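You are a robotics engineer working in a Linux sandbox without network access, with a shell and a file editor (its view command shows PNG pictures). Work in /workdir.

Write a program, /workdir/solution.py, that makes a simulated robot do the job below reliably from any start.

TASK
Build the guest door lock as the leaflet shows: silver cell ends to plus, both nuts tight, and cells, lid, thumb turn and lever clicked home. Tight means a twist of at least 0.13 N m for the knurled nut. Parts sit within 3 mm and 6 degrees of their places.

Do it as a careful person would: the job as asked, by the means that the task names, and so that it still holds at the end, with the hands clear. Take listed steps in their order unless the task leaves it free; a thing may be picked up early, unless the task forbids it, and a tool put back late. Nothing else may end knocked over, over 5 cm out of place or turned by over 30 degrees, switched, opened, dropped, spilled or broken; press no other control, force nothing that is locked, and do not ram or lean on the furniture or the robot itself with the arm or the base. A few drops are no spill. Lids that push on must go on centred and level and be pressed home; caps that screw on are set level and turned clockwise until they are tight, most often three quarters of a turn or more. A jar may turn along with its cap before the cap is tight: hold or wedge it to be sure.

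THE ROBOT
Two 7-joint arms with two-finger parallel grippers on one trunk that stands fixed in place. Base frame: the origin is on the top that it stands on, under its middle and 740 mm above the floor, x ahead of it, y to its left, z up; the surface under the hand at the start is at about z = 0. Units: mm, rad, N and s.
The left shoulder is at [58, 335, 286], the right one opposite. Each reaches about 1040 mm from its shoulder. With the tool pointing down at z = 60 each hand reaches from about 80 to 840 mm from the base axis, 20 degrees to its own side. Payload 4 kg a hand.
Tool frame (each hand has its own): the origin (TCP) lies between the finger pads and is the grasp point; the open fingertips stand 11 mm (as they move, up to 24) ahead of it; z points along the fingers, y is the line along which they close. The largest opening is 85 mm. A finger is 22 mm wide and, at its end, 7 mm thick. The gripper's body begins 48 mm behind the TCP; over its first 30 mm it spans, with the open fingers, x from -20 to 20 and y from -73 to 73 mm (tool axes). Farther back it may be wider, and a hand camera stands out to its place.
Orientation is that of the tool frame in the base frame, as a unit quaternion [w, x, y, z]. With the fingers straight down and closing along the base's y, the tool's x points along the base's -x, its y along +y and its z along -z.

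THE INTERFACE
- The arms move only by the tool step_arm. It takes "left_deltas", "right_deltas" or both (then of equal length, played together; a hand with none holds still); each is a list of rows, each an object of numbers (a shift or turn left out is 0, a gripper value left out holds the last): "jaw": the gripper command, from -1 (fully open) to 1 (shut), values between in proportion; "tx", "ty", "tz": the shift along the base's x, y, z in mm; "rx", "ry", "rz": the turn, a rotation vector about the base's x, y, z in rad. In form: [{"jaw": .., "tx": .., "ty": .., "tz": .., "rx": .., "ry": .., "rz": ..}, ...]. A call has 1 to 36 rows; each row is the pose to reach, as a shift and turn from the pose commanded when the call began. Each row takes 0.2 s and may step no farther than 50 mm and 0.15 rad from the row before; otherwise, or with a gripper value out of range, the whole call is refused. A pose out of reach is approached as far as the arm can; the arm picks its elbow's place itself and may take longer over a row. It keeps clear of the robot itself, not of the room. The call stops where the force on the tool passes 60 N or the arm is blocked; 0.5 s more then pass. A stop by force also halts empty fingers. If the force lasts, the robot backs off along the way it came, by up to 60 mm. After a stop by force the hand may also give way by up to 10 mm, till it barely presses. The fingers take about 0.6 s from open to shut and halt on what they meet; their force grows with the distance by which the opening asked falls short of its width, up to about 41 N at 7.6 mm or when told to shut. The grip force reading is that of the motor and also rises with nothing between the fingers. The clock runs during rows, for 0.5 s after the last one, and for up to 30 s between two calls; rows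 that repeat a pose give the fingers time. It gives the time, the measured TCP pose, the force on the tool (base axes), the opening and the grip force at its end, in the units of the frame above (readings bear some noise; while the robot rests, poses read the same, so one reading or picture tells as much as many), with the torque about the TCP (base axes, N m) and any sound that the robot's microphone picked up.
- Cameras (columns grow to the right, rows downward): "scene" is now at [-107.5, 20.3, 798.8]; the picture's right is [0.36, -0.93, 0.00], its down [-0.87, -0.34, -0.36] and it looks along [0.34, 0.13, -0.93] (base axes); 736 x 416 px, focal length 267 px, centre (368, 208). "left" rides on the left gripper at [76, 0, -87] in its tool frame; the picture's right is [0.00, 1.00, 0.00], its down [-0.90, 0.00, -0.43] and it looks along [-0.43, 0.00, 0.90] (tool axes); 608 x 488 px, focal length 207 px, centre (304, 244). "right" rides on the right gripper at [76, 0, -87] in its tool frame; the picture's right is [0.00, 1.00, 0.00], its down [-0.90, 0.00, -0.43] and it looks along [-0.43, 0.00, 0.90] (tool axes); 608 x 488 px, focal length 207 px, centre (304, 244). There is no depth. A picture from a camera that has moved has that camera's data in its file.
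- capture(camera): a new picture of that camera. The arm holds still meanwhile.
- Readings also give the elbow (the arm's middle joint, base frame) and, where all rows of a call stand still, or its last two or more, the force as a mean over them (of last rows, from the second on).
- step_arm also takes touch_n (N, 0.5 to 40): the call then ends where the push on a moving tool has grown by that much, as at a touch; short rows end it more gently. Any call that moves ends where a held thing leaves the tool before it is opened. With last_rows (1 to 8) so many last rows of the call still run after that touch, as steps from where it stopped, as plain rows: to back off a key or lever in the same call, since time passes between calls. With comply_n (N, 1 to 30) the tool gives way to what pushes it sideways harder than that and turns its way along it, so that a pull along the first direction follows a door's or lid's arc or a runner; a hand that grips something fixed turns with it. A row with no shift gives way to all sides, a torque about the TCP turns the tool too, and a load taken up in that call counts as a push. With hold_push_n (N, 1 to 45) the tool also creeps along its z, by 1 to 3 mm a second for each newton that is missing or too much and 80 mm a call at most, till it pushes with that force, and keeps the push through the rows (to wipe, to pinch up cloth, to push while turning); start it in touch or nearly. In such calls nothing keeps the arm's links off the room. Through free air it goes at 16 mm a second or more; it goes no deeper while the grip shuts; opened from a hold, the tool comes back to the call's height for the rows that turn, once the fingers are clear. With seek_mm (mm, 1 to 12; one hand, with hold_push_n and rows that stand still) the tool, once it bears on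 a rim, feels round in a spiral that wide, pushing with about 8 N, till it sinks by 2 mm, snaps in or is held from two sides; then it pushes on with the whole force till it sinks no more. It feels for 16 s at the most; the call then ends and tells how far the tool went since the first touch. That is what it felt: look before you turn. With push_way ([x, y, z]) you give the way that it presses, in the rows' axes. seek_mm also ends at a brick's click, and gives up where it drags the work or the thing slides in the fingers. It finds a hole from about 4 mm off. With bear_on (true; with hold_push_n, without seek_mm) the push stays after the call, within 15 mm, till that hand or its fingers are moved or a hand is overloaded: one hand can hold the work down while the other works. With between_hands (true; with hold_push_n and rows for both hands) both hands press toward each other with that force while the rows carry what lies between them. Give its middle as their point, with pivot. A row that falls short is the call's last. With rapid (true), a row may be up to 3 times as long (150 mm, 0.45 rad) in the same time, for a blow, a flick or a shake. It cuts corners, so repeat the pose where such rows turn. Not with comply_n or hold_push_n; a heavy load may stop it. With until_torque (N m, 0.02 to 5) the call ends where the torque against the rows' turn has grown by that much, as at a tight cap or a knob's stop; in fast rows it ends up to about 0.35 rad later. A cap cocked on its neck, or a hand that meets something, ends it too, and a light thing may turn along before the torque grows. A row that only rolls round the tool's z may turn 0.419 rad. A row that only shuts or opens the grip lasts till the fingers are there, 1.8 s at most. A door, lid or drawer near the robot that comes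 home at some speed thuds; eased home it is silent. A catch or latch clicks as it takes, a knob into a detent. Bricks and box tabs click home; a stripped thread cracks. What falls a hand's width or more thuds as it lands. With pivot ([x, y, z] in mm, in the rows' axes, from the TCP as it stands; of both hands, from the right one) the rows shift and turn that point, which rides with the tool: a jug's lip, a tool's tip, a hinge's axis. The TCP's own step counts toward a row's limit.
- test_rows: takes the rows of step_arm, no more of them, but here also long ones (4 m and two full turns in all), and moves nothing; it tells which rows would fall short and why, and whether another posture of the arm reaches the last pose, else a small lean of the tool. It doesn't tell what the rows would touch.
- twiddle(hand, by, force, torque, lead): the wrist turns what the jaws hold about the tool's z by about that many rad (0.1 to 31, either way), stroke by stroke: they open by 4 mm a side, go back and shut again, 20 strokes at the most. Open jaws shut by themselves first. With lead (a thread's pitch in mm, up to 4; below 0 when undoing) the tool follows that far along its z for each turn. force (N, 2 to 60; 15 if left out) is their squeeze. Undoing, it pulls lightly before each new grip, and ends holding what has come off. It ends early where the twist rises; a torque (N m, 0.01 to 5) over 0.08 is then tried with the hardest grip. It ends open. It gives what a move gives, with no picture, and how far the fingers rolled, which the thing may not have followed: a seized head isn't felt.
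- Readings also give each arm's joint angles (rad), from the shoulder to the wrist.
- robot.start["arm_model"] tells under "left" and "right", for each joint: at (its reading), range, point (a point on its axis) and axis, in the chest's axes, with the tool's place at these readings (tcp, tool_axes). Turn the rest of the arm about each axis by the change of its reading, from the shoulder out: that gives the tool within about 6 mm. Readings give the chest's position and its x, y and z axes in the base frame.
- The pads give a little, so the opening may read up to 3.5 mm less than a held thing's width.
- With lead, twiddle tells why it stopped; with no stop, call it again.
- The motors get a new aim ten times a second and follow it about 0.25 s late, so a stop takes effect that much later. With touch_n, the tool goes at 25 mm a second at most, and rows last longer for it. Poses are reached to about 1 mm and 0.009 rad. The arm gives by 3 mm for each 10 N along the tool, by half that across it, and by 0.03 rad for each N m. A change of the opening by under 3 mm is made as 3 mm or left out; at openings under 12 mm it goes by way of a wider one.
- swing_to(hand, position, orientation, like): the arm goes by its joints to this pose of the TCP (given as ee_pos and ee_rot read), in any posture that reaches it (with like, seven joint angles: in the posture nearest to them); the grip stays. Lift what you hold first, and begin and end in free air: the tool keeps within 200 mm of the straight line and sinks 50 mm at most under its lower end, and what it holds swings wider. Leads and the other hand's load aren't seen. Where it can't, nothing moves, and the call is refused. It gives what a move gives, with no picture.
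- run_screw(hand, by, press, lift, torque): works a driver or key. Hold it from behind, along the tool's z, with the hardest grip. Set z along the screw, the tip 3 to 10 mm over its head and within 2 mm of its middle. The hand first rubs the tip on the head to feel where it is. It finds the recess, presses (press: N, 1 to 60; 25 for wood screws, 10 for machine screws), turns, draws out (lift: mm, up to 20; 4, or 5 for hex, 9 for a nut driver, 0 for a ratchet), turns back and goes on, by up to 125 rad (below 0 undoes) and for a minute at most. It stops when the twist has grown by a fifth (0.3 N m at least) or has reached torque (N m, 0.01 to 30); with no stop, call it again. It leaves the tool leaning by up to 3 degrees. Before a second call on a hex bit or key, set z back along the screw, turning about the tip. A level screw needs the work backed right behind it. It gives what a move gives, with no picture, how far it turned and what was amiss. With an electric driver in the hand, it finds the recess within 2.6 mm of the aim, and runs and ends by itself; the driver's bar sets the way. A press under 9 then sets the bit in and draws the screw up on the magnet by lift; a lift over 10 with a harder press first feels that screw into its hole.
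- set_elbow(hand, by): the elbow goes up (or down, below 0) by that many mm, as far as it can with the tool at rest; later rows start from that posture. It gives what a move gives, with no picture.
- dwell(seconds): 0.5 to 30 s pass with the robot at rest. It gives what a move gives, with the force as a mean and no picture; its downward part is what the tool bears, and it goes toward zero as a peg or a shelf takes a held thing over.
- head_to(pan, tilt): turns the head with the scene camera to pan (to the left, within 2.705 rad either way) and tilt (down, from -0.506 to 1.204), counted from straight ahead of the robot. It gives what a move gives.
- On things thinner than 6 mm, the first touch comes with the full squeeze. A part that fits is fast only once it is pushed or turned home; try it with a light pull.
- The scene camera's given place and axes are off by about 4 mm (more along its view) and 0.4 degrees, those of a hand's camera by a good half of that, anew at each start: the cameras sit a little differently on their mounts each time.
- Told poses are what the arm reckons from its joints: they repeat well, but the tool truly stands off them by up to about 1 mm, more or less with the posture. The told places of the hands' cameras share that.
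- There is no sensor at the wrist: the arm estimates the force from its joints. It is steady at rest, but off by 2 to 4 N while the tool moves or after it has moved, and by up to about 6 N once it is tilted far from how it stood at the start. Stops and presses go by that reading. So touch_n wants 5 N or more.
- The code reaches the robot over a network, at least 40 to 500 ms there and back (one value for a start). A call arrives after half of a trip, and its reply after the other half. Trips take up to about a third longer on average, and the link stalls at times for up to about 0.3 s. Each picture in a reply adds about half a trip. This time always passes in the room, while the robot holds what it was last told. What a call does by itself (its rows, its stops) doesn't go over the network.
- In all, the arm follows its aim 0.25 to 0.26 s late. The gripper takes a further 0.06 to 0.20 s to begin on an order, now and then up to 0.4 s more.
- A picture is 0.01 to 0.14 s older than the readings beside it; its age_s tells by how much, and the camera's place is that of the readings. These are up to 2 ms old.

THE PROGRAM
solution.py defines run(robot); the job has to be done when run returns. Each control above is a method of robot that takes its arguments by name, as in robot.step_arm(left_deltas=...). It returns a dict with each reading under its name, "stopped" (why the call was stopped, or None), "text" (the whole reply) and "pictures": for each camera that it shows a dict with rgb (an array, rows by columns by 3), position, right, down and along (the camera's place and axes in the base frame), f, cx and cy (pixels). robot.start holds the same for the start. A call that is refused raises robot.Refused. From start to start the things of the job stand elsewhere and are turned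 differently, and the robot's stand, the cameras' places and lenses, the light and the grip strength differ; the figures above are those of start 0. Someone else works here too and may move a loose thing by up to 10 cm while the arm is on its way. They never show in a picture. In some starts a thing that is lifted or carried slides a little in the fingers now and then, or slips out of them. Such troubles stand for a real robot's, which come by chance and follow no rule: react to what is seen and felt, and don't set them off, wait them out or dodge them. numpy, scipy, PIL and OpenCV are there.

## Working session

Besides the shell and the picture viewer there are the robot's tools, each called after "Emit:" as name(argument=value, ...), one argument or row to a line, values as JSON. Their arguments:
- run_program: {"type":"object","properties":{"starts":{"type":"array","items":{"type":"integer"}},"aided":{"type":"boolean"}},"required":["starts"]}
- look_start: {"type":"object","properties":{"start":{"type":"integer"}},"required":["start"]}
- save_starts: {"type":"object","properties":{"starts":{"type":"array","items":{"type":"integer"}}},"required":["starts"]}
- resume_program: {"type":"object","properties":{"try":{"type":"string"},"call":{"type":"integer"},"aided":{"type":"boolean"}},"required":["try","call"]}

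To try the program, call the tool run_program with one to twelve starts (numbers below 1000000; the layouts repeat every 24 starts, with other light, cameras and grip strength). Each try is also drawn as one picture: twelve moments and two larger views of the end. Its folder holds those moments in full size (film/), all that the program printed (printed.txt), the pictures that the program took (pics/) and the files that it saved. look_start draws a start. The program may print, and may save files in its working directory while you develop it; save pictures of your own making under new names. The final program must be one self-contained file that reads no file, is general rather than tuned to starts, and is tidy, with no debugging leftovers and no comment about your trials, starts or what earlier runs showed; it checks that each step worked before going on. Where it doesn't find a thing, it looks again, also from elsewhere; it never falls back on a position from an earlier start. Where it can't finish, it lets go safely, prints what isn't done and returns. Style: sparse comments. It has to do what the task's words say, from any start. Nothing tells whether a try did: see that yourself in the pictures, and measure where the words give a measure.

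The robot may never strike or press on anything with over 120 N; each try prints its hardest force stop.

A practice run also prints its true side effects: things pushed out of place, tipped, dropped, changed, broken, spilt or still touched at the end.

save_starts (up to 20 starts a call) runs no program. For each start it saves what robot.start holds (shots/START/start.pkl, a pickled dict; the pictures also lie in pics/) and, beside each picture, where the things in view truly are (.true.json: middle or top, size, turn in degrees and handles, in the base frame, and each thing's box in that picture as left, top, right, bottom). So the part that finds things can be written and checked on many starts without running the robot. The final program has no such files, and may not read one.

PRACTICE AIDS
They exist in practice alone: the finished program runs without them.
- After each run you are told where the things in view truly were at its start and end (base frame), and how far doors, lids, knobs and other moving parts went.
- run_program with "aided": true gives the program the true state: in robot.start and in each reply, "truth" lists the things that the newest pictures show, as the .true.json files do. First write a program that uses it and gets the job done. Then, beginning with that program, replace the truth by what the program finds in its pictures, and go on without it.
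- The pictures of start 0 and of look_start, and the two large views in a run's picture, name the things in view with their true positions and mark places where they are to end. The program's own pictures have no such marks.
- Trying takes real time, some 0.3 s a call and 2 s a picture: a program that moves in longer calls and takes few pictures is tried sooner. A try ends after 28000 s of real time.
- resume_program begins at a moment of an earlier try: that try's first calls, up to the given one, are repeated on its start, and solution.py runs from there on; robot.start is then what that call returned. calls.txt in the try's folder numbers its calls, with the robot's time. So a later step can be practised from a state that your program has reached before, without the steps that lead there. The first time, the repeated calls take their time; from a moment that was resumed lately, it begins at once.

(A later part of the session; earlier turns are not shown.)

```bash
cd /workdir; cat src/e_find.py; cat dev/cases.py
```

```text
# ---------------------------------------------------------------- colours

# A small network that tells the stuffs apart, in light and in shade. A row is one unit: eleven
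# weights for the cues and a bias, in hundredths, then its votes for the stuffs, in tenths.
NET = np.array('''
    4   19 -142   10   72 -406    1  -52  -28   11 -364   43   42   90  -25  -76  -65   69  -31   99    1  -65   -3
  -31  471 -798  110  132 -999   13   43   63   73  358    5 -101    5   40  -28   -5   -3   16   50   40  -32    8
   45  125  -75   37   56   17  -56  -19   98   35  -52   -8  -99   86   96   12  -42  -28   33   -7  -50    7    9
 -105  -21 -304   42   77 -999  -27   84  106 -130 -238    3   21    2  -89  -34  -13  -16   68  -85  -32  112   46
  -18   42  -50   37  -26  104   10    2  118  -18 -173    6    7  -49  -58   53  -27   38    4   99    3  -16  -58
   55 -118  237  -45  -85  396    7  -23  -22  527 -999  -11   19   35  -18  -25   32   14   18   42 -120  -14   14
   49   -7  187   50    2  -41   -1  -55   -3   26  123   44   85  -99  -14   53   40  -11  -17  -85  -38  -21   75
  -48 -158 -469  -15 -152 -580    8   -7   27  -15 -460  -30  -30  -36   64   -2   -1   39    7   33  -99  -55   84
   48  324 -571   55  182 -224   47   -6  -86  103   83  -40   99    0   -4   50    5   12   -1  -62  -83   26   -6
   -6 -169   -4   29 -101 -125  -28   35   34   26  858   31   71   -5   18  -25   16   41  -25    3   17  -99  -16
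   16  -16   57   -3   66  277   -3  -12   25  176 -328   19   86   -7   -8   64   -4  -88  -63  -99   69   -5   54
  -49 -191 -282  -57 -115 -506    7  -71   21  180  168   25  -18  -53    9   23  -48   23   11  -16   99   39  -78
   -9  -62   82  -36  -31 -116  -89 -114  -34  -15  116   51   21    4  -53   13  -13  -45  -57   24   13    6   99
   14  -61   -7   74  215  357  -11   34  -35  133  329  -42  -35  -31  -21  -28   -5   -1   -1   75   99   -3  -83
  -45   -5  511   41 -149  443   -9   -8   71 -170  312   62   21    7  -99   25   68   29  -46   58  -40    8  -43
   29   19  201   33    5  139  -12   65  -56   67   63    9  -99  -50  -51   92   38  -79  -34   22   45   26   85
    0    0    0    0    0    0    0    0    0    0    0  100   22  -19   43  -21  -15   -5  -18   20   15   -1  -21
'''.split(), np.float32).reshape(-1, 12 + len(STUFFS))


def tint(rgb, table):
    """Brightness, redness and greenness against the table."""
    red, green, blue = np.moveaxis(np.log((rgb / table + 0.12) / 1.12), -1, 0)
    return np.stack([(red + green + blue) / 3, red - blue, green - (red + blue) / 2], -1)


def table_colour(colours):
    """The commonest pale colour."""
    colours = colours[::len(colours) // 1500 + 1] + 1
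    tints = tint(colours, np.median(colours, 0)) / [0.15, 0.03, 0.02]
    near = cdist(tints, tints) < 1
    return np.median(colours[near[(near.sum(1) * colours[:, 2] ** 2).argmax()]], 0)


def likeness(tints):
    """How much each pixel looks like each stuff, from 0 to 1. The room around the bench counts as white."""
    near, wide = (cv2.GaussianBlur(tints, (0, 0), sigma) for sigma in (1.5, 5))
    rough = cv2.morphologyEx(tints[..., 0], cv2.MORPH_GRADIENT, np.ones((3, 3)))
    cues = np.dstack([tints, near, rough, cv2.GaussianBlur(rough, (0, 0), 2), (tints - wide)[..., 0], wide[..., 1:]])
    votes = np.maximum(cues.reshape(-1, 11) @ NET[:, :11].T + NET[:, 11], 0) @ NET[:, 12:] / 1000
    odds = np.exp(votes - votes.max(1, keepdims=True))
    return 2 - 2 / (1 + odds / odds.sum(1, keepdims=True))


class Canvas:
    """What each second pixel of a view looks like, and what the known things would show there."""

    def __init__(self, view, things):
        self.view, self.eye, self.size = view, view.pose[:3, 3], view.size // 2
        pixels = np.indices(self.size[::-1]).reshape(2, -1).T[:, ::-1] * 2 + 0.5
        self.rays = view.rays(pixels).astype(np.float32)
        far, stuff, label = view.cast(pixels, view.robot + things)
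        self.far, self.stuff = np.float32(far), np.uint8(stuff)
        colours = cv2.resize(view.rgb, tuple(self.size), interpolation=cv2.INTER_AREA)
        off = np.abs(self.eye + self.rays * self.far[:, None] - view.bench.middle)
        bare = (self.stuff == 0) & (self.far < 3 * self.eye[2]) & (off[:, :2] < WORK_AREA).all(1)
        table = table_colour(colours.reshape(-1, 3)[bare | (bare.sum() < 100)])
        self.looks = np.float16(likeness(tint(colours, table)))
        self.on_robot = (label >= 0) & (label < 1000 * len(view.robot))
        self.faces = np.float32(label).reshape(self.size[::-1])
        self.paint()

    def paint(self, *things):
        for thing in things:
            met, far, stuff, _ = thing.cast(self.eye, self.rays, self.far)
            self.far[met], self.stuff[met] = far, stuff
        edges = cv2.morphologyEx(self.stuff.reshape(self.size[::-1]), cv2.MORPH_GRADIENT, np.ones((5, 5)))
        # Where two stuffs meet, their colours blend into a thin line that looks like steel.
        steel = np.float32(self.looks[:, STUFFS.index('steel')]).reshape(edges.shape)
        blends = (edges > 0) * cv2.morphologyEx(steel, cv2.MORPH_TOPHAT, np.ones((4, 4)))
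        self.explained = np.max([self.looks[np.arange(len(self.stuff)), self.stuff], self.on_robot, blends.ravel()], 0)

    def new_edges(self):
        """How clear the edges are that the known things do not explain, across each of eight directions."""
        dx, dy = (cv2.Sobel(self.view.rgb, -1, *order) / 4 for order in ((1, 0), (0, 1)))
        slopes = np.array([norm(dx * np.cos(angle) + dy * np.sin(angle), axis=2) for angle in np.arange(8) * pi / 8])
        clear = np.maximum(slopes - np.roll(slopes, 4, 0), 0) ** 2
        known = cv2.morphologyEx(self.faces, cv2.MORPH_GRADIENT, np.ones((3, 3))) + self.on_robot.reshape(self.faces.shape)
        known = cv2.resize(known, tuple(self.view.size), interpolation=cv2.INTER_NEAREST) > 0
        return np.float16(maximum_filter(clear / (clear + 100) * ~known, (1, 3, 3)))

    def spill(self, at, shape):
        """How far these pixels show unexplained stuff of that shape, or the room."""
        alike = self.looks[at[:, None], [*{*shape.stuff[shape.bulky], STUFFS.index('white')}]].sum(1)
        return (1 - self.explained[at]) * np.minimum(1, alike + 0.2)

    def gains(self, thing):
        """The pixels that would show the thing, and how much better that would explain each."""
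        met, far, stuff, _ = thing.cast(self.eye, self.rays, self.far)
        gains = self.looks[met, stuff] - self.explained[met]
        if thing.kind == 'nut':  # Its flanks mirror what it lies on.
            gains = gains[(self.eye[2] + far * self.rays[met, 2] > thing.middle[2] + 4) | (gains > 0)]
        return met, gains

    def lacks(self, thing):
        """Whether there is plainly bare table where a known thing should be."""
        met = thing.cast(self.eye, self.rays, self.far + 0.1)[0]
        return len(met) > 40 and norm(thing.middle - self.eye) < 350 and self.looks[met, 0].mean() > 0.85

    def around(self, at):
        mask = np.zeros(self.size[::-1], np.uint8)
        mask.flat[at] = 1
        return np.flatnonzero(cv2.dilate(mask, np.ones((9, 9))) > cv2.dilate(mask, np.ones((5, 5))))

    def locate(self, points):
        """The points in view, their pixels, and weights by how near they are."""
        pixels, depth = self.view.project(points)
        seen = np.flatnonzero(self.view.inside(pixels) & (depth > 10))
        at = (pixels[seen] / 2).astype(int) @ [1, self.size[0]]
        reach = norm(points[seen] - self.eye, axis=1)
        free = reach < self.far[at] + 4
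        return seen[free], at[free], (300 / reach[free]) ** 2


def colour_match(thing, canvases):
    gains = np.concatenate([canvas.gains(thing)[1] for canvas in canvases])
    return gains.sum() / (len(gains) + 10)


def strangeness(thing, canvases):
    """How far the thing seems to be a piece of something larger."""
    rings = np.concatenate([c.spill(c.around(c.gains(thing)[0]), thing.shape) for c in canvases])
    return rings.sum() / (len(rings) + 1)


def face(thing, view, z, length, width):
    """The brightness of the middle of a thing's face at height z, every half millimetre."""
    x, y = np.meshgrid(np.arange(-length, length, 0.5), np.arange(width, -width, -0.5))
    return sample(view.rgb, view.project(apply(thing.pose, np.dstack([x, y, np.full(x.shape, z)])))[0]).mean(2)


def lettering(lid, views):
    """How well the words on the lid read along its x."""
    words = cv2.putText(np.zeros((90, 330), np.float32), '4 x AA', (10, 75), cv2.FONT_HERSHEY_SIMPLEX, 2.5, 1, 11)
    words = cv2.copyMakeBorder(words[np.ix_(words.any(1), np.arange(*np.flatnonzero(words.any(0))[[0, -1]]))], 8, 8, 8, 8, 0)
    words = cv2.GaussianBlur(cv2.resize(words, LETTERS, interpolation=cv2.INTER_AREA), (0, 0), 1)
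    patches = [face(lid, view, PRINTED['lid'], 22, 10) for view in views]
    return sum(max(0, cv2.matchTemplate(patch, words, cv2.TM_CCOEFF_NORMED).max()) ** 4 for patch in patches)


def has_print(thing, views):
    """Whether pale print stands out where the thing's upper side bears it."""
    patches = [np.log(face(thing, view, PRINTED[thing.kind], 24, 10) + 10) for view in views]
    peaks = [cv2.morphologyEx(patch, cv2.MORPH_TOPHAT, np.ones((13, 13))) for patch in patches]
    return np.median(np.percentile(peaks, 95, (1, 2))) > 0.14


def wrong_end(nut, views):
    """Whether the views show the nut's hole on its dome, or none in its underside."""
    votes = 0.0
    for view, (z, way) in itertools.product(views, ((0, -1), (nut.shape.high[2], 1))):
        facing = way * unit(apply(inv(nut.pose), view.pose[:3, 3]) - z * Z)[2]
        if facing > 0.3:
            dips = cv2.morphologyEx(np.log(face(nut, view, z, 8, 8) + 10), cv2.MORPH_BLACKHAT, np.ones((17, 17)))
            votes += facing * way * min(dips[13:19, 13:19].max() - 0.22, 0.3)
    return votes > 0


def streaks(nut, views):
    """How plainly streaks of light run along a nut that lies on its side."""
    frame = Thing('nut', flat(*nut.middle, np.arctan2(*nut.pose[1::-1, 2])))
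    patches = np.log([face(frame, view, 7, 6.5, 6.5)[::4, ::4] + 10 for view in views])
    across, along = (np.abs(np.diff(patches, 2, axis)).mean() for axis in (1, 2))
    return np.clip(2 * (across - along) - 0.05, -0.2, 0.2)


def red_tab(holder, canvases):
    """Above 0 if there is red where the holder's tab should show, below 0 if there is none."""
    red, seen = STUFFS.index('red'), []
    for canvas in canvases:
        met, _, stuff, _ = holder.cast(canvas.eye, canvas.rays, canvas.far)
        seen += list(canvas.looks[met[stuff == red], red] - 0.25)
    return sum(seen) / (len(seen) + 5)


def stencils(thing, cell):
    """Seen from above: where the thing shows each of its main stuffs, and a ring around it."""
    half = int(thing.shape.radius / cell) + 5
    x, y = (np.indices((2 * half + 1,) * 2) - half) * cell
    rays = np.c_[x.ravel() / 1e5, y.ravel() / 1e5, -np.ones(x.size)]
    met, _, stuff, _ = thing.cast(1e5 * UP, rays / norm(rays, axis=1)[:, None], np.full(x.size, np.inf))
    shown = np.full(x.shape, -1)
    shown.flat[met] = stuff
    counts = np.bincount(stuff)
    masks = {s: np.float32(shown == s) / len(met) for s in np.argsort(-counts)[:2] if counts[s] > len(met) / 10}
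    ring = np.float32(maximum_filter(shown >= 0, 9) & ~maximum_filter(shown >= 0, 5))
    return masks, 0.7 * ring / ring.sum()


def colour_scores(thing, canvases, ground, yaws):
    """How well the thing explains the colours, at each yaw and ground point."""
    masks, ring = stencils(thing, ground[1, 0, 0] - ground[0, 0, 0])
    points = ground.reshape(-1, 3) + UP * thing.middle[2]
    gains, weights = np.zeros((len(masks) + 1, len(points))), np.full(len(points), 0.1)
    for canvas in canvases:
        seen, at, weight = canvas.locate(points)
        gains[:-1, seen] += weight * (canvas.looks[at[:, None], list(masks)].T - canvas.explained[at])
        gains[-1, seen] += weight * canvas.spill(at, thing.shape)
        weights[seen] += weight
    layers = list(zip(np.float32(gains / weights).reshape(-1, *ground.shape[:2]), [*masks.values(), -ring]))
    spins = [cv2.getRotationMatrix2D((len(ring) // 2,) * 2, np.degrees(yaw), 1) for yaw in yaws]
    return [sum(cv2.filter2D(image, -1, cv2.warpAffine(mask, spin, ring.shape), borderType=cv2.BORDER_CONSTANT)
                for image, mask in layers) for spin in spins]


def upper_edges(thing):
    """Some points on the edges that a thing shows from above, and their directions."""
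    eye = thing.middle + 1e4 * UP
    points, ways, *_ = thing.shape.edges(apply(inv(thing.pose), eye))
    points, ways = apply(thing.pose, points), ways @ thing.pose[:3, :3].T
    keep = (np.abs(ways[:, 2]) < 0.7) & (points[:, 2] > thing.middle[2] - 1)
    keep[thing.cast(eye, unit(points - eye), norm(points - eye, axis=1) - 1.5)[0]] = False
    keep = np.flatnonzero(keep)[::keep.sum() // 50 + 1]
    return points[keep], ways[keep]


def novelty(points, ways, canvases):
    """The share of a set of edge points, or of each of many, that lies on edges which nothing known explains."""
    total = 0.0
    for canvas in canvases:
        pixels, normal, _ = canvas.view.across(points.reshape(-1, 3), np.broadcast_to(ways, points.shape).reshape(-1, 3))
        x, y = np.clip(pixels + 0.5, 0, canvas.view.size - 1).astype(int).T
        way = np.rint(np.arctan2(normal[:, 1], normal[:, 0]) * 8 / pi).astype(int) % 8
        total += np.float32(canvas.new_edges[way, y, x]) * canvas.view.inside(pixels)
    return total.reshape(points.shape[:-1]).mean(-1) / len(canvases)


def edge_scores(thing, canvases, ground, yaws):
    """How well the thing explains the edges, at each yaw and ground point."""
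    points, ways = upper_edges(thing)
    return [novelty(ground[:, :, None] + apply(turn(z=yaw), points), apply(turn(z=yaw), ways), canvases) for yaw in yaws]


def likely_poses(kind, up, canvases, ground, count, by_edges=False):
    """Scores and poses, lying on a grid of ground points, at which a thing best explains the pictures."""
    thing = Thing(kind, lying(kind, up))
    step = min(0.26, (6 if by_edges else 12) / thing.shape.radius)
    yaws = np.arange(0, 2 * pi / (FOLDS.get(kind, 1) if up[2] else 1) - 0.01, step)
    scores = (edge_scores if by_edges else colour_scores)(thing, canvases, ground, yaws)
    best, found = np.max(scores, 0), []
    for _ in range(count):
        at = np.unravel_index(best.argmax(), best.shape)
        found.append((best[at], flat(*ground[at], yaws[np.argmax([s[at] for s in scores])]) @ thing.pose))
        best[norm(ground[..., :2] - ground[at][:2], axis=2) < max(15, thing.shape.radius * 0.6)] = -1
    return found
from det import *
import det
CASES=[('035_start289',(37,38),'spindle',(350,25,65)),('035_start291',(28,29),'spindle',(305,81,71)),('035_start292',(25,26),'cassette',(398,-57,7)),('035_start294',(92,93),'nut',(526,-403,8)),('035_start298',(95,96),'thumb turn',(311,-291,95))]
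def case(i):
    run,ks,kind,P=CASES[i]; b,v=state(run,ks[0]); V=b.get(*ks); det._D.clear()
    if not any(t.kind==kind for t in b.missing): b.forget(next(t for t in b.loose if t.kind==kind))
    return b,V,kind,np.array(P,float)
```

```bash
cd /workdir; cat src/p_job.py
```

```text
# ---------------------------------------------------------------- the job

# Where a part goes in the door's frame; how far over that it is clear of the lock, and how far when it has gone in.
Step = namedtuple('Step', 'kind seat clear entered')
HOLDER_X, ON_CLIPS, CELL_DROP = 90.1, 6.4, 8.0
STEPS = [
    Step('cassette', shift(SPINDLE_X, 0, PLATE), 8, 2.4),
    Step('board', shift(-20.4, 0, 68), 9, 2.4),
    Step('spindle', shift(SPINDLE_X, 0, 44), 38, 6),
    Step('tailpiece', shift(TAILPIECE_X, 0, 44), 24, 6),
    Step('holder', shift(HOLDER_X, 0, PLATE), 8, 2.2),
    *[Step('cell', shift(HOLDER_X + 2.5 + x, y, PLATE + 3.8), 15, CELL_DROP + 0.4)
      for x in (-27.2, 27.2) for y in (11, -11)],
    Step('cover', shift(-63.1, 0, TOP), 58, 3),
    *[Step('nut', shift(x, 0, COVER_TOP), 13, 7) for x in STUD_XS],
    Step('lid', shift(92, 0, TOP), 31, 3),
    Step('thumb turn', shift(TAILPIECE_X, 0, COVER_TOP), 18, 6),
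    Step('lever', shift(SPINDLE_X, 0, COVER_TOP), 32, 8),
]
# How parts sit on their seats before they are clicked or screwed home.
NOT_HOME = {'cell': shift(z=ON_CLIPS), 'nut': shift(z=5), 'lever': shift(z=1) @ turn(x=-0.07)}
CLICKING = ('cell', 'lid', 'thumb turn', 'lever')
POCKETED = ('cassette', 'board', 'holder', 'cover')
ATTEMPTS = 14
NUT_TORQUE, NUT_GRIP = 0.2, 27.0
RINGS = [apply(turn(z=2 * pi * k / count), radius * X) for radius, count in ((1.3, 6), (2.6, 9)) for k in range(count)]


class Handler(Lookout):
    """Takes parts up, passes them on and lays them down."""

    def approach(self, part, way):
        """Brings the fingers down to a part, unless a last picture shows that things lie otherwise. Tells which."""
        arm, part.pose = way.arm, way.part
        self.go_over(arm, way.tool)
        above = raised(way.tool, max(part.skin[:, 2].max() + 30, 80) - tips(way.tool, 85)[2, 3])
        while above[2, 3] < TRAVEL_Z - 20 and self.crowding(above, 85) > 1:
            above = raised(above, 20)
        unstopped(arm.move(self.vantage(arm, above, part), opening=85, rest=2))
        if not self.confirm(part, arm.look()):
            return False
        tool = part.pose @ way.grip.tool
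        if self.crowding(tool, way.opening, part) == np.inf:
            return False
        unstopped(arm.move(raised(tool, above[2, 3] - tool[2, 3]), opening=way.opening, rest=3))
        arm.move(tool, step=5, touch_n=9)
        if arm.tool[2, 3] - tool[2, 3] > 1.5:
            arm.move(tool, step=3, touch_n=9)
        trace('  at', untwist(inv(tool) @ arm.tool))  # dbg
        if arm.tool[2, 3] - tool[2, 3] > 2.5:
            raise Lost(part, 'the fingers met something')
        return True

    def vantage(self, arm, above, part):
        """A pose near that one from which the camera sees the part, even behind the door."""
        def fault(tool):
            hidden = 1 - self.shown(arm, tool, part.skin[::5])
            return min(9, arm.posture(aloft(tool), tool)[1] / 5 + self.crowding(tool, 85)) + 10 * hidden

        if self.shown(arm, above, part.skin[::5]) > 0.8:
            return above
        back = -unit(above[:3, 0] * [1, 1, 0])
        return min((shift(*step * back + rise * UP) @ above for step in (0, 40, 80, 120) for rise in (0, 40)), key=fault)

    def grasp(self, part, way):
        arm, grip = way.arm, way.grip
        arm.set_jaws(0)
        if not max(2, grip.width - 4.5) < arm.opening < grip.width + 2.5:
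            trace('  width', arm.opening, grip.width)  # dbg
            arm.set_jaws(way.opening)
            raise Lost(part, 'the fingers missed it')
        off = untwist(inv(arm.tool) @ part.pose @ grip.tool) * [1, 0, 1, 0, 1, 0]
        arm.load, arm.hold = part, twist(off) @ inv(grip.tool)

    def drag(self, part, first, last):
        arm, step = first.arm, shift(*(last.tool - first.tool)[:3, 3])
        arm.rows([arm.tool] * 3 + line(arm.tool, [step @ arm.tool], 4), hold_push_n=10)
        unstopped(arm.move(raised(arm.tool, 30), step=10))
        part.pose = step @ part.pose
        self.drags += 1

    def check_hold(self, arm, view):
        """Finds where the load sits between the fingers. Tells how far that is from where it was taken to be."""
        part, hand = arm.load, view.hand.pose
        part.pose, frame = hand @ arm.hold, tips(hand, arm.opening) @ shift(z=-5)
        frame = frame @ turn(y=np.arctan2(-frame[2, 0], -frame[2, 2]))
        sideways = 6 * (part.kind in (*POCKETED, 'lid', 'lever'))
        support = refit(part, [view], self.things(part), frame, (0.9, 0.4, 0.6), (0.01, 0.006, 0.01),
                        (sideways, 0, 10, 0, 0.08, 0), np.linspace(-0.48, 0.48, 7))
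        change = untwist(inv(frame) @ part.pose @ inv(hand @ arm.hold) @ frame)
        trace('  in hand', change * [1, 1, 1, 57, 57, 57], part.dbg, SPY.off(part))  # dbg
        if support < (0.17 if part.kind == 'thumb turn' else 0.25):  # Its edges are faint against the cover.
            raise Trouble('it does not sit in the fingers as it should')
        arm.hold = inv(hand) @ part.pose
        return norm(change * [1, 1, 1, 30, 30, 0])

    def hand_over(self, part, first, air, second):
        giver, taker = first.arm, second.arm
        self.carry(giver, air @ inv(giver.hold))
        self.check_hold(giver, giver.look())
        second = second._replace(opening=min(85, second.grip.width + 20))
        back = part.pose @ second.grip.tool @ shift(z=-70)
        taker.swing(back, taker.joints_for(back))
        unstopped(taker.move(back @ shift(z=30), opening=second.opening, rest=3))
        view = taker.look()
        sweep(part, [view], [], view.pose @ shift(*apply(inv(view.pose), part.middle)), (7, 7, 0, 0, 0, 0.08))
        fit([part], [view], [], [play(part, shift(*part.middle), 2.0, 0.03)])
        trace('  seen by taker', edge_support(part, [view], []), untwist(inv(air) @ part.pose), SPY.off(part))  # dbg
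        tool = part.pose @ second.grip.tool
        try:
            unstopped(taker.move(tool @ shift(z=-35), step=10))
            taker.move(tool, step=4, touch_n=9)
            if norm((taker.tool - tool)[:3, 3]) > 4:
                raise Trouble('the other hand did not get to it')
            self.grasp(part, second)
        except Trouble:
            taker.move(back, step=10)
            raise
        giver.load = None
        giver.set_jaws(min(85, first.grip.width + 20))
        unstopped(giver.move(giver.tool @ shift(z=-90), step=20))

    def lay_down(self, way, rest):
        """Lets go of the load on the bench. Tells whether it surely lies as planned."""
        arm, part, tool = way.arm, way.arm.load, way.part @ inv(way.arm.hold)
        self.carry(arm, raised(tool, 25))
        arm.move(tool, step=3, touch_n=7)
        arm.let_go(way.opening)
        part.pose = rest
        return angle_between(way.part, rest) < 0.15

    def put_aside(self, arm):
        """Sets the load down on a free spot."""
        part = arm.load
        arm.move(raised(arm.tool, 60), step=5, touch_n=20)
        places = lay_downs(self, part, [(0, arm, Grip(inv(arm.hold), arm.opening + 1, 0))])
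        if not places:
            raise NoWay('there is no place to put it down')
        self.lay_down(*min(places, key=lambda place: place[0] + norm(place[1].joints - arm.joints))[1:])
        return part


class Job(Handler):
    def plan(self, step):
        """The next part, and how best to move it: direct to its seat, by a handover, or first by a detour or a drag."""
        grips, cell, nut, plans = GRIPS[step.kind], step.kind == 'cell', step.kind == 'nut', []
        seat = raised(self.door.pose @ step.seat, CELL_DROP * cell)
        for part in self.hunt(step.kind):
            source = Station(self, part, part.pose, (14, 7))
            target = Station(self, part, seat, (4 if cell else 5,), 0.1 if nut else 0.9, wind_back=nut)
            cost, ways = min(best_ways(self.arms, grips, source, target), default=(np.inf, None))
            plans.append((cost - 4 * (part.middle[2] > TOP), 'direct', ways, source, target))
        for *_, source, target in plans[:] if min(plan[0] for plan in plans) > 7 else []:
            if not best_ways(self.arms, grips, source, limit=12):
                cost, ways = plan_drag(self, source.part)
                plans.append((max(cost, 0) + 20 + 15 * self.drags, 'drag', ways, source, target))
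            if source.part.shape.radius > 24:
                cost, ways = plan_handover(self.arms, grips, source, target)
                plans.append((cost + 3, 'handover', ways, source, target))
            cost, ways = plan_detour(self, grips, source, target, min(plan[0] for plan in plans) - 2)
            plans.append((cost + 2, 'detour', ways, source, target))
        cost, how, ways, source, _ = min(plans, key=lambda plan: (plan[2] is None, plan[0]))
        if ways is None:
            self.bad_tools.clear()
            raise Lost(source.part, 'there is no way to take it')
        trace('plan', step.kind, how, ways[0].arm.side, '%.1f' % cost, 'lean %.2f %.2f' % (lean(ways[0].tool), lean(ways[-1].tool)), ways[0].opening, ways[0].tool[:3, 3], ways[-1].tool[:3, 3], SPY.off(source.part))  # dbg
        return source.part, how, ways

    @contextlib.contextmanager
    def trying(self, way):
        """A way that leads to trouble is not chosen again, unless the part merely got lost."""
        try:
            yield
        except Trouble as trouble:
            if not isinstance(trouble, Lost) or 'fingers' in str(trouble):
                self.bad_tools.append((way.arm, way.tool))
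            raise

    def attempt(self, step):
        """Tells whether the part is now fitted."""
        part, how, ways = self.plan(step)
        first, last = ways[0], ways[-1]
        with self.trying(first):
            if not self.approach(part, first):
                return False
            if how == 'drag':
                self.drag(part, *ways)
                self.look_for(part)
                return False
            self.grasp(part, first)
        with self.trying(last):
            if how == 'detour':
                if not self.lay_down(last, ways[1]):
                    self.look_for(part)
                return False
            if how == 'handover':
                self.hand_over(part, *ways)
            arm, seat = last.arm, raised(last.part, -CELL_DROP * (part.kind == 'cell'))
            try:
                self.carry(arm, raised(seat, step.clear + 10) @ inv(arm.hold))
                fast = self.insert(step, arm, seat)
                arm.let_go(last.opening)
            except Lost:
                fast = False  # What slips out over its seat may well fall into it.
                if norm((part.pose - seat)[:2, 3]) > 30:
                    raise
            if not (fast or self.secure(part, arm, seat)):
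                raise Lost(part, 'it does not sit right')
        part.pose = seat
        self.loose.remove(part)
        self.fitted.append(part)
        return True

    def sight(self, arm):
        """A picture over the door. The hand's pose in it is put right by the door."""
        view = arm.look()
        fit([self.door], [view], self.things(self.door), [play(view.hand, view.hand.pose, 1.0, 0.002)])
        return view

    def line_up(self, step, arm, seat):
        """Brings the load just over its seat. Returns the tool's pose that seats it."""
        for _ in range(3):
            view = self.sight(arm)
            change = self.check_hold(arm, view)
            tool = arm.tool @ inv(view.hand.pose) @ seat @ inv(arm.hold)
            if self.crowding(raised(tool, step.entered + 1), arm.opening, arm.load) == np.inf:
                raise Trouble('it has slid too far in the fingers')
            if change < 3:
                break
            unstopped(arm.move(raised(tool, step.clear + 10), step=10, rest=2))
        past_cover = shift(*2 * (step.kind == 'lid') * self.door.pose[:3, 0])
        arm.reach(past_cover @ raised(tool, step.clear), 5)
        if step.kind == 'lid':
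            arm.move(past_cover @ raised(tool, 16), raised(tool, 12), step=3, touch_n=8)
        return tool

    def insert(self, step, arm, seat):
        """Puts the load into its seat. Tells whether it has clicked home or is screwed tight."""
        for _ in range(2):
            tool = self.line_up(step, arm, seat)
            arm.heard = ''
            height = self.feel_in(step, arm, tool)
            if height < step.entered + 1.2 and norm((arm.tool - tool)[:2, 3]) < 5:
                if step.kind != 'nut':
                    return arm.clicked and height < 3
                if height > 2 and self.tighten(arm.load, arm, seat, height):
                    return True
            trace('  again')  # dbg
            arm.move(raised(arm.tool, tool[2, 3] + step.clear + 10 - arm.tool[2, 3]), step=5, touch_n=20, rest=2)
        raise Trouble('it does not go in')

    def feel_in(self, step, arm, tool):
        """Lowers the load, and feels round where it may bear on a rim. Tells how far over its seat it ends."""
        if step.kind == 'cell':
            releases = [raised(tool, height) for height in np.linspace(ON_CLIPS, CELL_DROP, 5)]
            arm.move(next((t for t in releases if self.crowding(t, 18, arm.load) < np.inf), releases[-1]), step=3, touch_n=7)
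            trace('  cell', arm.tool[:3, 3] - tool[:3, 3])  # dbg
            return arm.tool[2, 3] - tool[2, 3]
        height = arm.lower(tool, 7)
        heights = [height]  # dbg
        if step.kind in POCKETED:
            arm.seek()
        height = arm.lower(tool, 12)
        for aside in RINGS:
            heights.append(height)  # dbg
            if height < step.entered:
                break
            arm.move(raised(arm.tool, 3), shift(*aside) @ raised(tool, height + 3), step=3)
            height = arm.lower(tool, 10)
        trace('  heights', np.array(heights), (arm.tool - tool)[:2, 3], arm.read('contact_force'))  # dbg
        return height

    def tighten(self, nut, arm, seat, height):
        """Screws down a nut that sits that far over its seat. If it binds early or does not catch, it is taken off."""
        tool = flat(*seat[:3, 3] + (height + NUT_GRIP) * UP, yaw_of(arm.tool @ DOWN)) @ DOWN
        regrip = not arm.load or lean(arm.tool) > 0.04 or norm((tool - arm.tool)[:3, 3]) > 3.5
        arm.load = None
        arm.set_jaws(30)  # Let go, the nut settles onto the start of the thread.
        if regrip:
            unstopped(arm.move(raised(tool, arm.tool[2, 3] - tool[2, 3]), rest=2))
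            arm.reach(tool, 6)
        stopped, turned = arm.screw(60, NUT_TORQUE)
        trace('  nut', regrip, stopped, turned)  # dbg
        if 'torque asked for' in stopped and turned / (2 * pi) * NUT_PITCH > height - 2.5:
            return True
        if arm.opening > 10:
            arm.screw(-60, 3 * NUT_TORQUE)
        if not 10 < arm.opening < 21:
            arm.let_go(30)
            raise Lost(nut, 'the nut did not go on')
        arm.load, arm.hold = nut, inv(tool) @ raised(seat, height)
        return False

    def inspect(self, part, arm, seat):
        """Fits a part that was left at its seat to two pictures. Returns its twist from the seat."""
        clear = max(135, apply(seat, part.shape.high)[2] + 30)
        above = raised(arm.tool, clear - tips(arm.tool, 85)[2, 3])
        unstopped(arm.move(above, step=20))
        asides = [shift(*step * above[:3, axis] * [1, 1, 0]) @ above for axis, step in ((0, -70), (1, 60), (1, -60))]
        views = []
        for tool in above, min(asides, key=lambda tool: min(99, arm.posture(tool)[1]) // 1.5):
            unstopped(arm.move(tool, step=25, opening=85, rest=3))
            views.append(self.sight(arm))
        part.pose, centre = seat @ NOT_HOME.get(part.kind, np.eye(4)), shift(*part.shape.middle)
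        support = refit(part, views, self.things(part), shift(*part.middle), (2, 2, 0.5 if part.kind in PINS else 1.5),
                        0.04, (9, 9, ((seat - part.pose)[2, 3], 7), 0, 0, 0.09 * (part.shape.radius > 40)))
        off = untwist(inv(seat @ centre) @ part.pose @ centre)
        trace('  seated', off * [1, 1, 1, 57, 57, 57], 'support %.2f' % support, SPY.off(Thing(part.kind, seat)))  # dbg
        if support < 0.27:
            raise Lost(part, 'it is not at its seat')
        return off * [1, 1, 1, part.kind != 'cell', 1, part.kind != 'nut']

    def poke(self, part, arm, seat):
        """Pushes a part home with the shut fingertips. Tells whether it clicked."""
        points = apply(arm.tool, gripper(0.0).skin)
        tip = points[points[:, 2] < points[:, 2].min() + 1].mean(0)
        tool = shift(*apply(seat, part.shape.high * UP) - tip) @ arm.tool
        unstopped(arm.move(raised(tool, arm.tool[2, 3] - tool[2, 3]), opening=0, rest=3))
        arm.reach(raised(tool, 14), 15)
        arm.heard = ''
        clicked = arm.click(tool)
        unstopped(arm.move(raised(arm.tool, 20), step=10))
        return clicked

    def secure(self, part, arm, seat):
        """Checks a part that was left at its seat, and clicks or screws it home where that is still to do."""
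        off = self.inspect(part, arm, seat)
        if part.kind not in (*CLICKING, 'nut'):
            return norm(off[:2]) < 2.8 and off[2] < 3 and norm(off[3:]) < radians(5.5)
        if norm(off[:2]) > 3.5 or norm(off[3:]) > 0.15:
            return False
        if part.kind in CLICKING:
            return self.poke(part, arm, seat)
        if self.tighten(part, arm, seat, np.clip(off[2], 0, 5.5)):
            arm.let_go(30)
        return not arm.load

    def do(self, step):
        self.bad_tools, self.drags, lost = [], 0, None
        for _ in range(ATTEMPTS):
            try:
                self.recover(lost)
                lost = None
                if self.attempt(step):
                    return
            except Gone:
                raise
            except Trouble as trouble:
                print(f'{step.kind}: {trouble}')
                lost = getattr(trouble, 'part', lost)
        raise Trouble(f'the {step.kind} could not be fitted')

    def recover(self, lost):
        """Empties the hands, and looks for what is lost."""
        for arm in self.arms:
            if arm.load:
                lost = self.put_aside(arm)
        if lost:
            self.look_for(lost)

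    def stand_clear(self):
        for arm in sorted(self.arms, key=lambda arm: arm.parked):
            for _ in range(3):
                with contextlib.suppress(Trouble):
                    if arm.load:
                        self.put_aside(arm)
                    arm.park()


def run(robot):
    job = Job(robot)
    globals()['JOB'] = job  # dbg
    try:
        job.survey()
        for step in STEPS:
            globals()['TAG'] = step.kind  # dbg
            job.do(step)
        print('The lock is built.')
    except Trouble as trouble:
        print(f'Stopped: {trouble}. Not fitted:', ', '.join(step.kind for step in STEPS[len(job.fitted):]))
    finally:
        job.stand_clear()
```

```bash
cd /workdir; cat src/k_bench.py; cat dev/det.py dev/resume.py dev/hook.py dev/t7.py
```

```text
# ---------------------------------------------------------------- the bench

CORNER, CELL, CELLS = np.array([-150.0, -1100.0]), 5.0, (210, 400)
TALLEST = 340.0
GROUND = np.dstack([np.dstack(np.indices(CELLS)) * CELL + CORNER + CELL / 2, np.zeros(CELLS)])


def cells_of(points):
    return tuple(np.clip((points[:, :2] - CORNER) / CELL, 0, np.array(CELLS) - 1).astype(int).T)


def tips(tool, opening):
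    return tool @ shift(z=tip_reach(opening))


class Bench:
    """What stands where, and the ways between it."""

    def __init__(self, robot):
        self.robot, self.reading = robot, robot.start
        self.arms = [Arm(self, side) for side in ('left', 'right')]
        self.body = Thing('body', np.eye(4), Shape(
            [post(*arm.shoulder[:2], 52, (0, 350), 'white') for arm in self.arms]
            + [post(0, 0, 56, (0, 120), 'grey'), box((-60, 60), 32, (0, 400), 'grey')]))
        self.door, self.fitted, self.loose = None, [], []
        self.missing = [Thing(kind, None) for kind in KIT]
        self.clutter = np.zeros(CELLS)  # how deep a place lies within things that are not of the kit
        self.fixtures = np.zeros(CELLS, bool)  # where the large ones of these stand
        self.bad_tools, self.drags = [], 0

    @property
    def middle(self):
        return self.door.pose[:3, 3] if self.door else np.array([300.0, 0, 0])

    def things(self, *but):
        return [t for t in [self.door] + self.fitted + self.loose if t and t not in but]

    def other(self, arm):
        return self.arms[arm is self.arms[0]]

    def shunned(self, arm, tool):
        return any(arm is a and norm(tool[:3, 3] - t[:3, 3]) < 12 and angle_between(tool, t) < 0.2
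                   for a, t in self.bad_tools)

    def crowding(self, tool, opening, *but):
        """How near the hand comes to things at this pose, as a cost."""
        points = apply(tool, gripper(round(opening, 1)).skin)
        gaps = np.array([t.gap(points, 8) for t in self.things(*but) if norm(t.middle - tool[:3, 3]) < 400] + [8])
        body = self.body.gap(points, 30)
        if gaps.min() < 0.7 or points[:, 2].min() < 1 or body < 6:
            return np.inf
        return 2 * ((1 - gaps / 8) ** 2).sum() + 2 * (1 - body / 30) + self.buried(points) / 8

    def buried(self, points):
        """How far the points lie under a safe height over the clutter."""
        depth = self.clutter[cells_of(points)]
        return (np.minimum(2 * depth + 50, TALLEST) - points[:, 2])[depth > 0].max(initial=0)

    def over_fixtures(self, tool):
        return self.fixtures[cells_of(apply(tool, gripper(85.0).skin))].any()

    def intrusion(self, arm, stops):
        """How deep the hand might get into the fixtures as it swings through these postures."""
        path = np.vstack([np.linspace(a, b, 12, False) for a, b in zip([arm.joints] + stops, stops)])
        points = np.vstack([apply(arm.chain(q)[1], gripper(85.0).skin) for q in path])
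        return (self.clutter * self.fixtures)[cells_of(points[points[:, 2] < TALLEST + 20])].max(initial=0)

    def relief(self, *but):
        """A map of the heights of everything on the bench."""
        heights = np.minimum(2 * self.clutter + 20 * (self.clutter > 0), TALLEST)
        for thing in self.things(*but):
            points = thing.skin
            np.maximum.at(heights, cells_of(points), points[:, 2])
        return maximum_filter(heights, 3)

    def free_spots(self, part):
        """Clear places on the bench, near the part and in easy reach."""
        points = GROUND.reshape(-1, 3)
        free = (self.relief(part) == 0) & (self.body.shape.distance(points) > 40).reshape(CELLS)
        room = distance_transform_edt(free).ravel() * CELL
        stretch = np.maximum(np.abs(cdist(points[:, :2], [arm.shoulder[:2] for arm in self.arms]) - 440) - 150, 0)
        merit = np.minimum(room, part.shape.radius + 60) - 0.1 * norm(points - part.middle, axis=1)
        merit -= 0.4 * np.maximum(150 - points[:, 0], 0) + 1000 * (room < part.shape.radius / 2 + 12)
        spots = []
        for far in [stretch.min(1)] * 3 + [stretch.max(1)] * 3:
            spots.append(points[(merit - far).argmax(), :2])
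            merit[norm(points[:, :2] - spots[-1], axis=1) < 100] = -np.inf
        return spots

    def has_room(self, part, pose):
        points = apply(pose, part.shape.skin)
        return not self.clutter[cells_of(points)].any() and all(t.gap(points) > 12 for t in self.things(part))

    def go_over(self, arm, tool):
        """Brings the empty hand to the travel height over a pose."""
        self.other(arm).park()
        joints = arm.joints_for(aloft(tool), tool)
        arm.rise()
        if np.abs(joints - arm.joints).max() < 0.25:
            return unstopped(arm.move(aloft(tool)))
        path = [arm.chain(q)[1] for q in np.linspace(arm.joints, joints, 12)[1:-1]]
        if any(self.buried(apply(pose, gripper(85.0).skin)) or self.over_fixtures(pose) for pose in path):
            arm.park()
        arm.travel(joints)

    def carry(self, arm, goal):
        """Takes the load to a pose, low over what lies on the way. It is turned half way there."""
        self.other(arm).park()
        if lean(arm.tool) + lean(goal) > 1.3:
            return self.carry_high(arm, goal)
        first, last = arm.joints, arm.joints_for(goal)
        route = lambda a, b, count: [arm.chain(q)[1] for q in np.linspace(a, b, count)]
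        path = route(first, last, 20)
        spin = sum(rotvec(inv(a) @ b)[2] for a, b in zip(path, path[1:])) * arm.signs[6]
        before, after = (first + last) / 2, (first + last) / 2
        if abs(spin) > 0.35:
            before[6], after[6] = np.clip(before[6] + np.array([-spin, spin]) / 2, -2.9, 2.9)
        count = len(line(path[0], path[1:], 2.0, np.inf)) // 20 + 2
        path = route(first, before, count) + route(before, after, 15) + route(after, last, count)
        heights = maximum_filter(self.relief(arm.load), 7).clip(28)
        points = np.vstack([gripper(round(arm.opening)).skin[::3], apply(arm.hold, arm.load.shape.skin)])
        needs = []
        for pose in path:
            world = apply(pose, points)
            needs.append(min(300, pose[2, 3] + 12 + (heights[cells_of(world)] - world[:, 2]).max()))
        needs = np.r_[max(needs[0], arm.tool[2, 3] + 20), needs[1:count], max(needs[count:-count]), needs[-count:]]
        needs[-1] = max(needs[-1], goal[2, 3])
        rows = np.arange(len(needs))
        levels = (maximum_filter(needs, 3) - 14 * np.abs(rows - rows[:, None])).max(1)
        there, on_from = ([raised(pose, z - pose[2, 3]) for pose, z in zip(path[part], levels[part])]
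                          for part in (slice(count), slice(-count, None)))
        up = raised(arm.tool, levels[0] - arm.tool[2, 3])
        poses = line(arm.tool, [up], 12) + line(up, there[1:], 45)
        if after[6] != before[6]:
            unstopped(arm.rows(poses))
            arm.roll(after[6] - before[6])
            poses = []
        poses += line(poses[-1] if poses else arm.tool, on_from[1:], 45) + line(on_from[-1], [goal], 15)
        unstopped(arm.rows(poses + [goal] * 2))

    def carry_high(self, arm, goal):
        """For a hand that leans far: in rows, the elbow would swing out."""
        unstopped(arm.move(aloft(raised(arm.tool, 20)), step=15))
        arm.travel(arm.joints_for(aloft(goal), goal))
        unstopped(arm.move(goal, step=15, rest=2))

    def look_from(self, arm, tool):
        self.go_over(arm, tool)
        unstopped(arm.move(tool, rest=2, opening=85))
        return arm.look()

    def shown(self, arm, tool, points):
        """The share of the points that the hand's camera would see from that pose."""
        camera = tool @ arm.camera.pose
        local, eye = apply(inv(camera), points), camera[:3, 3]
        seen = (np.abs(local[:, :2]) < local[:, 2:] * [1.25, 1.0]).all(1)
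        for thing in [self.body, self.door, Thing('hand', tool, gripper(85.0)), *self.fitted]:
            seen[thing.cast(eye, unit(points - eye), norm(local, axis=1) - 3)[0]] = False
        return seen.mean()

    def viewpoint(self, arms, x, y, z, yaws, points=None, back=40):
        """The easiest arm and tool pose over that spot for a picture, of the points if there are any."""
        best = np.inf, None, None
        for (rank, yaw), arm in itertools.product(enumerate(yaws), arms):
            tool = flat(x, y, z, yaw) @ DOWN @ shift(x=-back)
            cost = arm.posture(aloft(tool), tool)[1] + 0.4 * rank + norm(tool[:2, 3] - arm.shoulder[:2]) / 500
            if cost < best[0] and not self.over_fixtures(tool) and (points is None or self.shown(arm, tool, points) > 0.7):
                cost += 3 * self.crowding(tool, 85.0)
                best = min(best, (cost, arm, tool), key=lambda entry: entry[0])
        return best[1:]
from lib import *
import io,contextlib,os
DOORS={0:(295,50),1:(295,-50),2:(295,-350),3:(295,-50),4:(245,0),5:(245,-200),6:(295,-250),7:(245,-100),8:(245,-300),9:(295,-150),10:(295,-350),11:(295,-250)}
exec(open('/workdir/dev/aid.py').read().split('def _find_door')[0])
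def load(run):
    f=open(f'/workdir/runs/{run}/log.pkl','rb'); D=pickle.load(f)
    if 'log' in D: return D
    D=dict(start=D,log=[])
    with contextlib.suppress(EOFError):
        while 1: D['log'].append(pickle.load(f))
    return D
def views_of(b,L):
    V=[]
    for l in L:
        a=[a for a in b.arms if a.side==l['h']]; b.reading=l['last']
        v=View(l['pic'],b,a[0] if a else None); v.truth=l['truth']; v.tag=l['tag']; V.append(v)
    return V
def surveyed(run):
    D=load(run); b=Job(SimpleNamespace(start=D['start'])); s=int(run.split('start')[1])%24
    L=D['log'][:1]+[l for l in D['log'][:18] if l['h']!='scene'][:16]; V=views_of(b,L); b.scene=V[0]; V=V[1:]
    c=f'/workdir/runs/{run}/cal.pkl'
    if os.path.exists(c):
        d,cams,hands=pickle.load(open(c,'rb')); b.door=Thing('door',d)
        for a,p in zip(b.arms,cams): a.camera.pose=p
        for v,p in zip(V,hands): v.hand.pose=p
    else:
        b.door=Thing('door',deg(*DOORS[s],-90)); b.calibrate(V)
        pickle.dump((b.door.pose,[a.camera.pose for a in b.arms],[v.hand.pose for v in V]),open(c,'wb'))
    seen=[]
    for l in L[::-1]:
        for t in l['truth'] or []:
            if not any(u['name']==t['name'] and (t['name'] not in('lock cell','knurled nut') or norm(np.subtract(u['centre'],t['centre']))<10) for u in seen): seen.append(t)
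    b.truth=seen
    return b,V
def true_things(run,b,V):
    c=f'/workdir/runs/{run}/true.pkl'
    if os.path.exists(c): return sum([[Thing('rest',p)] if k=='cell rest' else [Thing('rest',p@turn(z=pi/2)),Thing('prop',p@turn(z=pi/2)@STANDS['prop'][1])] if k=='lever rest' else [Thing(k,p)] for k,p in pickle.load(open(c,'rb'))],[])
    T=[th for th in (from_truth(t,V) for t in b.truth if t['name']!='leaflet') if th]
    for t in T:
        if t.kind=='lever rest': t.pose=t.pose@turn(z=0)
        vs=sorted(V,key=lambda v:norm(v.pose[:3,3]-t.middle))[:5]
        k=.15 if t.kind=='lever' else .002
        fit([t],vs,T+[b.door],[play(t,shift(*t.middle),(1,1,.3 if k<.1 else 3),(k,k,.02))])
    pickle.dump([(t.kind,t.pose) for t in T],open(c,'wb')); return T
PAL=np.array([[200,230,255],[160,40,20],[230,140,60],[230,220,0],[0,200,0],[0,60,255],[255,0,0],[120,120,120],[-40,-40,-40],[-80,-80,-80],[100,100,100]],float)
def lookim(C): return cv2.resize(np.uint8((C.looks@PAL).clip(0,255).reshape(*C.size[::-1],3)),tuple(C.view.size),interpolation=0)
def crop(view,im,X,r,out=240):
    uv,z=view.project(X); k=out/(2*r*view.f/z)
    return cv2.warpAffine(im,np.array([[k,0,out/2-k*uv[0]],[0,k,out/2-k*uv[1]]]),(out,out),flags=cv2.INTER_LINEAR)
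def peek(s,kinds,n=3,found=False):
    run=f'016_start{s}' if s<48 else f'017_start{s}'; b,V=surveyed(run); T=true_things(run,b,V); C=b.canvases(V); R=[]
    F=[Thing(k,p) for k,p in pickle.load(open(f'/tmp/found_{s}.pkl','rb'))]
    for kind in kinds:
        kind,i=(kind,0) if isinstance(kind,str) else kind
        t=[u for u in T if u.kind==kind][i]; row=[]; r=t.shape.radius*1.3+20
        for c in best_of(t,C)[:n]: row+=[overlay(c.view,[u for u in F if u.kind==kind] if found else [],F,t.middle,r,240),crop(c.view,lookim(c),t.middle,r)]
        R.append(row)
    return R
def run_of(s): return s if '_' in str(s) else f'016_start{s}' if int(s)<48 else f'017_start{s}'
ALLS=[*range(24,36),48,49,50,51,52,53,54,56,57,58,59]

_D={}
def state(run,k):
    """job as it was at capture #k, the view, and all views"""
    if run not in _D: _D[run]=load(run)
    D=_D[run]; l=D['log'][k]; j=l['job']; b=Job(SimpleNamespace(start=D['start'])); b.door=Thing('door',j['door'])
    b.fitted,b.loose,b.missing=([Thing(*t) for t in j[n]] for n in('fitted','loose','missing')); b.clutter=j['clutter'].astype(float); b.fixtures=j['fixtures']
    for a,(c,ld,h,p) in zip(b.arms,j['arms']): a.camera.pose,a.load,a.hold,a.parked=c,None if ld is None else b.loose[ld],h,p
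    b.get=lambda *ks:views_of(b,[D['log'][i] for i in ks])
    return b,b.get(k)[0]
def truths(v,kind): return [(t['centre'],t['yaw'],t['tilt'],t['foot_top_z']) for t in v.truth or [] if NAMES.get(t['name'])==kind]

def restored(robot, run, k):
    import pickle
    f=open(f'/workdir/runs/{run}/log.pkl','rb'); start=pickle.load(f)
    for _ in range(k+1): l=pickle.load(f)
    j=l['job']; now=robot.start; robot.start=start; b=Job(robot); b.reading=now if 'left_ee_pos' in now else l['last']
    b.door=Thing('door',j['door'])
    b.fitted,b.loose,b.missing=([Thing(*t) for t in j[n]] for n in('fitted','loose','missing')); b.clutter=j['clutter'].astype(float); b.fixtures=j['fixtures']
    for a,(c,ld,h,p) in zip(b.arms,j['arms']): a.camera.pose,a.load,a.hold,a.parked=c,None if ld is None else b.loose[ld],h,p
    globals()['JOB']=b
    return b
def go_on(job, lost=None):
    try:
        job.recover(lost)
        for step in STEPS[len(job.fitted):]:
            globals()['TAG']=step.kind
            job.do(step)
        print('The lock is built.')
    except Trouble as trouble: print(f'Stopped: {trouble}')
    finally: job.stand_clear()


import pickle as _pk, time as _tm, traceback as _tb
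Lookout.log=type('L',(),{'append':lambda s,x:0})()
NAMES={'spring cassette':'cassette','lock circuit board':'board','square spindle':'spindle','brass tailpiece':'tailpiece','cell holder':'holder','lock cover':'cover','lock cell':'cell','knurled nut':'nut','battery lid':'lid','thumb turn':'thumb turn','door lever':'lever','lever rest':'rest','cell rest':'rest','spindle block':'block'}
def _snap():
    j=globals().get('JOB')
    if not j or not j.door: return None
    ls=lambda T:[(t.kind,t.pose) for t in T]
    return dict(door=j.door.pose,fitted=ls(j.fitted),loose=ls(j.loose),missing=ls(j.missing),clutter=j.clutter.astype('f2'),fixtures=j.fixtures,
        arms=[(a.camera.pose,j.loose.index(a.load) if a.load in j.loose else None,a.hold,a.parked) for a in j.arms])
class _Cap(BaseException): pass
class _Spy:
    def __init__(s, robot):
        s._r=robot; s.start=robot.start; s.Refused=robot.Refused; s.k=0; s.lf=open('log.pkl','wb'); _pk.dump(robot.start,s.lf); s.last=robot.start; s.n=0; s.truth=robot.start.get('truth'); s.f=open('trace.txt','w'); s.t0=_tm.time()
    def off(s,part):
        c=[t for t in s.truth or [] if NAMES.get(t['name'])==part.kind]
        if not c: return ''
        t=min(c,key=lambda t:norm(part.middle-t['centre']))
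        return f"TRUE{np.round(t['centre']-part.middle,1)} yaw{t['yaw']} tilt{t['tilt']} z{t['foot_top_z']}"
    def __getattr__(s,name):
        def f(**k):
            if s.last['time']>globals().get('CAP',2500) or _tm.time()-s.t0>4800: _print('CAP reached'); raise _Cap()
            try: r=getattr(s._r,name)(**k)
            except s.Refused as e:
                s.f.write(f'   REFUSED {name} {e}\n'); raise
            s.n+=1
            if r.get('truth') is not None: s.truth=r['truth']
            if name=='capture':
                c=k['camera']; _pk.dump(dict(n=s.n,h=c,pic=r['pictures'][c],last={a:b for a,b in s.last.items() if a not in('pictures','text','arm_model')},truth=r.get('truth'),tag=globals().get('TAG'),job=_snap()),s.lf); s.lf.flush(); s.k+=1
                s.f.write(f'{s.n} capture {c} #{s.k-1}\n')
            elif name=='test_rows': s.f.write(f"{s.n} test {r['text'][:150]}\n")
            else:
                s.last=r; h=k.get('hand') or ('left' if 'left_deltas' in k else 'right')
                known=('time','left_','right_','chest','head pan','left joints','right joints')
                extra=' | '.join(l for l in r['text'].split('\n') if not l.startswith(known))
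                o={a:b for a,b in k.items() if not a.endswith('deltas') and a not in('hand','like','orientation','position')}
                s.f.write(f"{s.n} t{r['time']} {name[:5]} {h[0]} {o or ''} p{r[h+'_ee_pos']} F{r[h+'_contact_force']} w{r[h+'_opening']} g{r[h+'_finger_force']} ey{r[h+'_elbow'][1]} {extra.replace('the force on the tool changed by as much as was asked','TOUCH').split('; the commanded')[0][:330]}\n")
            s.f.flush()
            return r
        return f
_print=print
def print(*a):
    (_print if str(a[0]).startswith(('The lock','Stopped')) else len)(' '.join(map(str,a))[:90]); SPY.f.write('## '+' '.join(map(str,a))+'\n')
def trace(*a): SPY.f.write('## '+' '.join(map(str,a))+'\n')
_run=run
def run(robot):
    global SPY
    SPY=_Spy(robot); np.set_printoptions(precision=2,suppress=True,linewidth=170)
    try: globals().get('trial',_run)(SPY)
    except _Cap: pass
    finally:
        import resource; _print('real %.0f s, cpu %.0f s, %d MB'%(_tm.time()-SPY.t0,_tm.process_time(),resource.getrusage(0).ru_maxrss/1024))
def trial(robot):
    globals()['CAP']=3300
    job = Job(robot); globals()['JOB']=job
    rng=np.random.default_rng(int(robot.start['pictures']['scene']['rgb'].sum()))
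    want=[False]; carry=job.carry
    def my(arm,goal):
        if not want[0]: return carry(arm,goal)
        rows=arm.rows
        def cut(poses,opening=None,**o):
            if not want[0] or (poses[-1] is not goal and rng.random()<0.55) or len(poses)<3: return rows(poses,opening,**o)
            want[0]=False; k=int(rng.integers(2,len(poses))); part=arm.load
            if k>30: rows(poses[:k-20]); poses=poses[k-20:]; k=20
            poses=(poses+[poses[-1]]*2)[:k+2]; start=arm.tool; R=[]
            for n,pose in enumerate(poses):
                R.append(dict(zip(('tx','ty','tz','rx','ry','rz'),map(float,np.r_[pose[:3,3]-start[:3,3],rotvec(pose@inv(start))]))))
                if n>=k: R[-1]['jaw']=float(np.clip(1-(arm.opening+8)/42.5,-1,1))
            arm.load=None; arm.call('step_arm',**{arm.side+'_deltas':R}); part.pose=arm.tool@arm.hold
            trace('DROP',part.kind,part.middle)
            raise Lost(part,'it slipped out')
        arm.rows=cut
        try: carry(arm,goal)
        finally: del arm.rows
    job.carry=my
    job.survey(); res=[]
    for kind,keep in (('cell',2),('nut',1)):
        T=[t for t in job.loose if t.kind==kind]
        for t in T[keep:]: job.loose.remove(t); job.fitted.append(t)
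    try:
        for k,step in enumerate(STEPS):
            if k in (7,8,11): continue
            globals()['TAG']=step.kind; want[0]=d=rng.random()<(0.45 if step.kind=='cell' else 0.72); t0=SPY.last['time']
            try: job.do(step); res.append(step.kind[:3]+'*'*d)
            except Trouble as e:
                trace('FAIL',step.kind,e); res.append(step.kind[:3]+'FAIL')
                if step.kind in ('cassette','holder','cover'): break
                job.stand_clear()
    finally: _print(*res)
    job.stand_clear()
```

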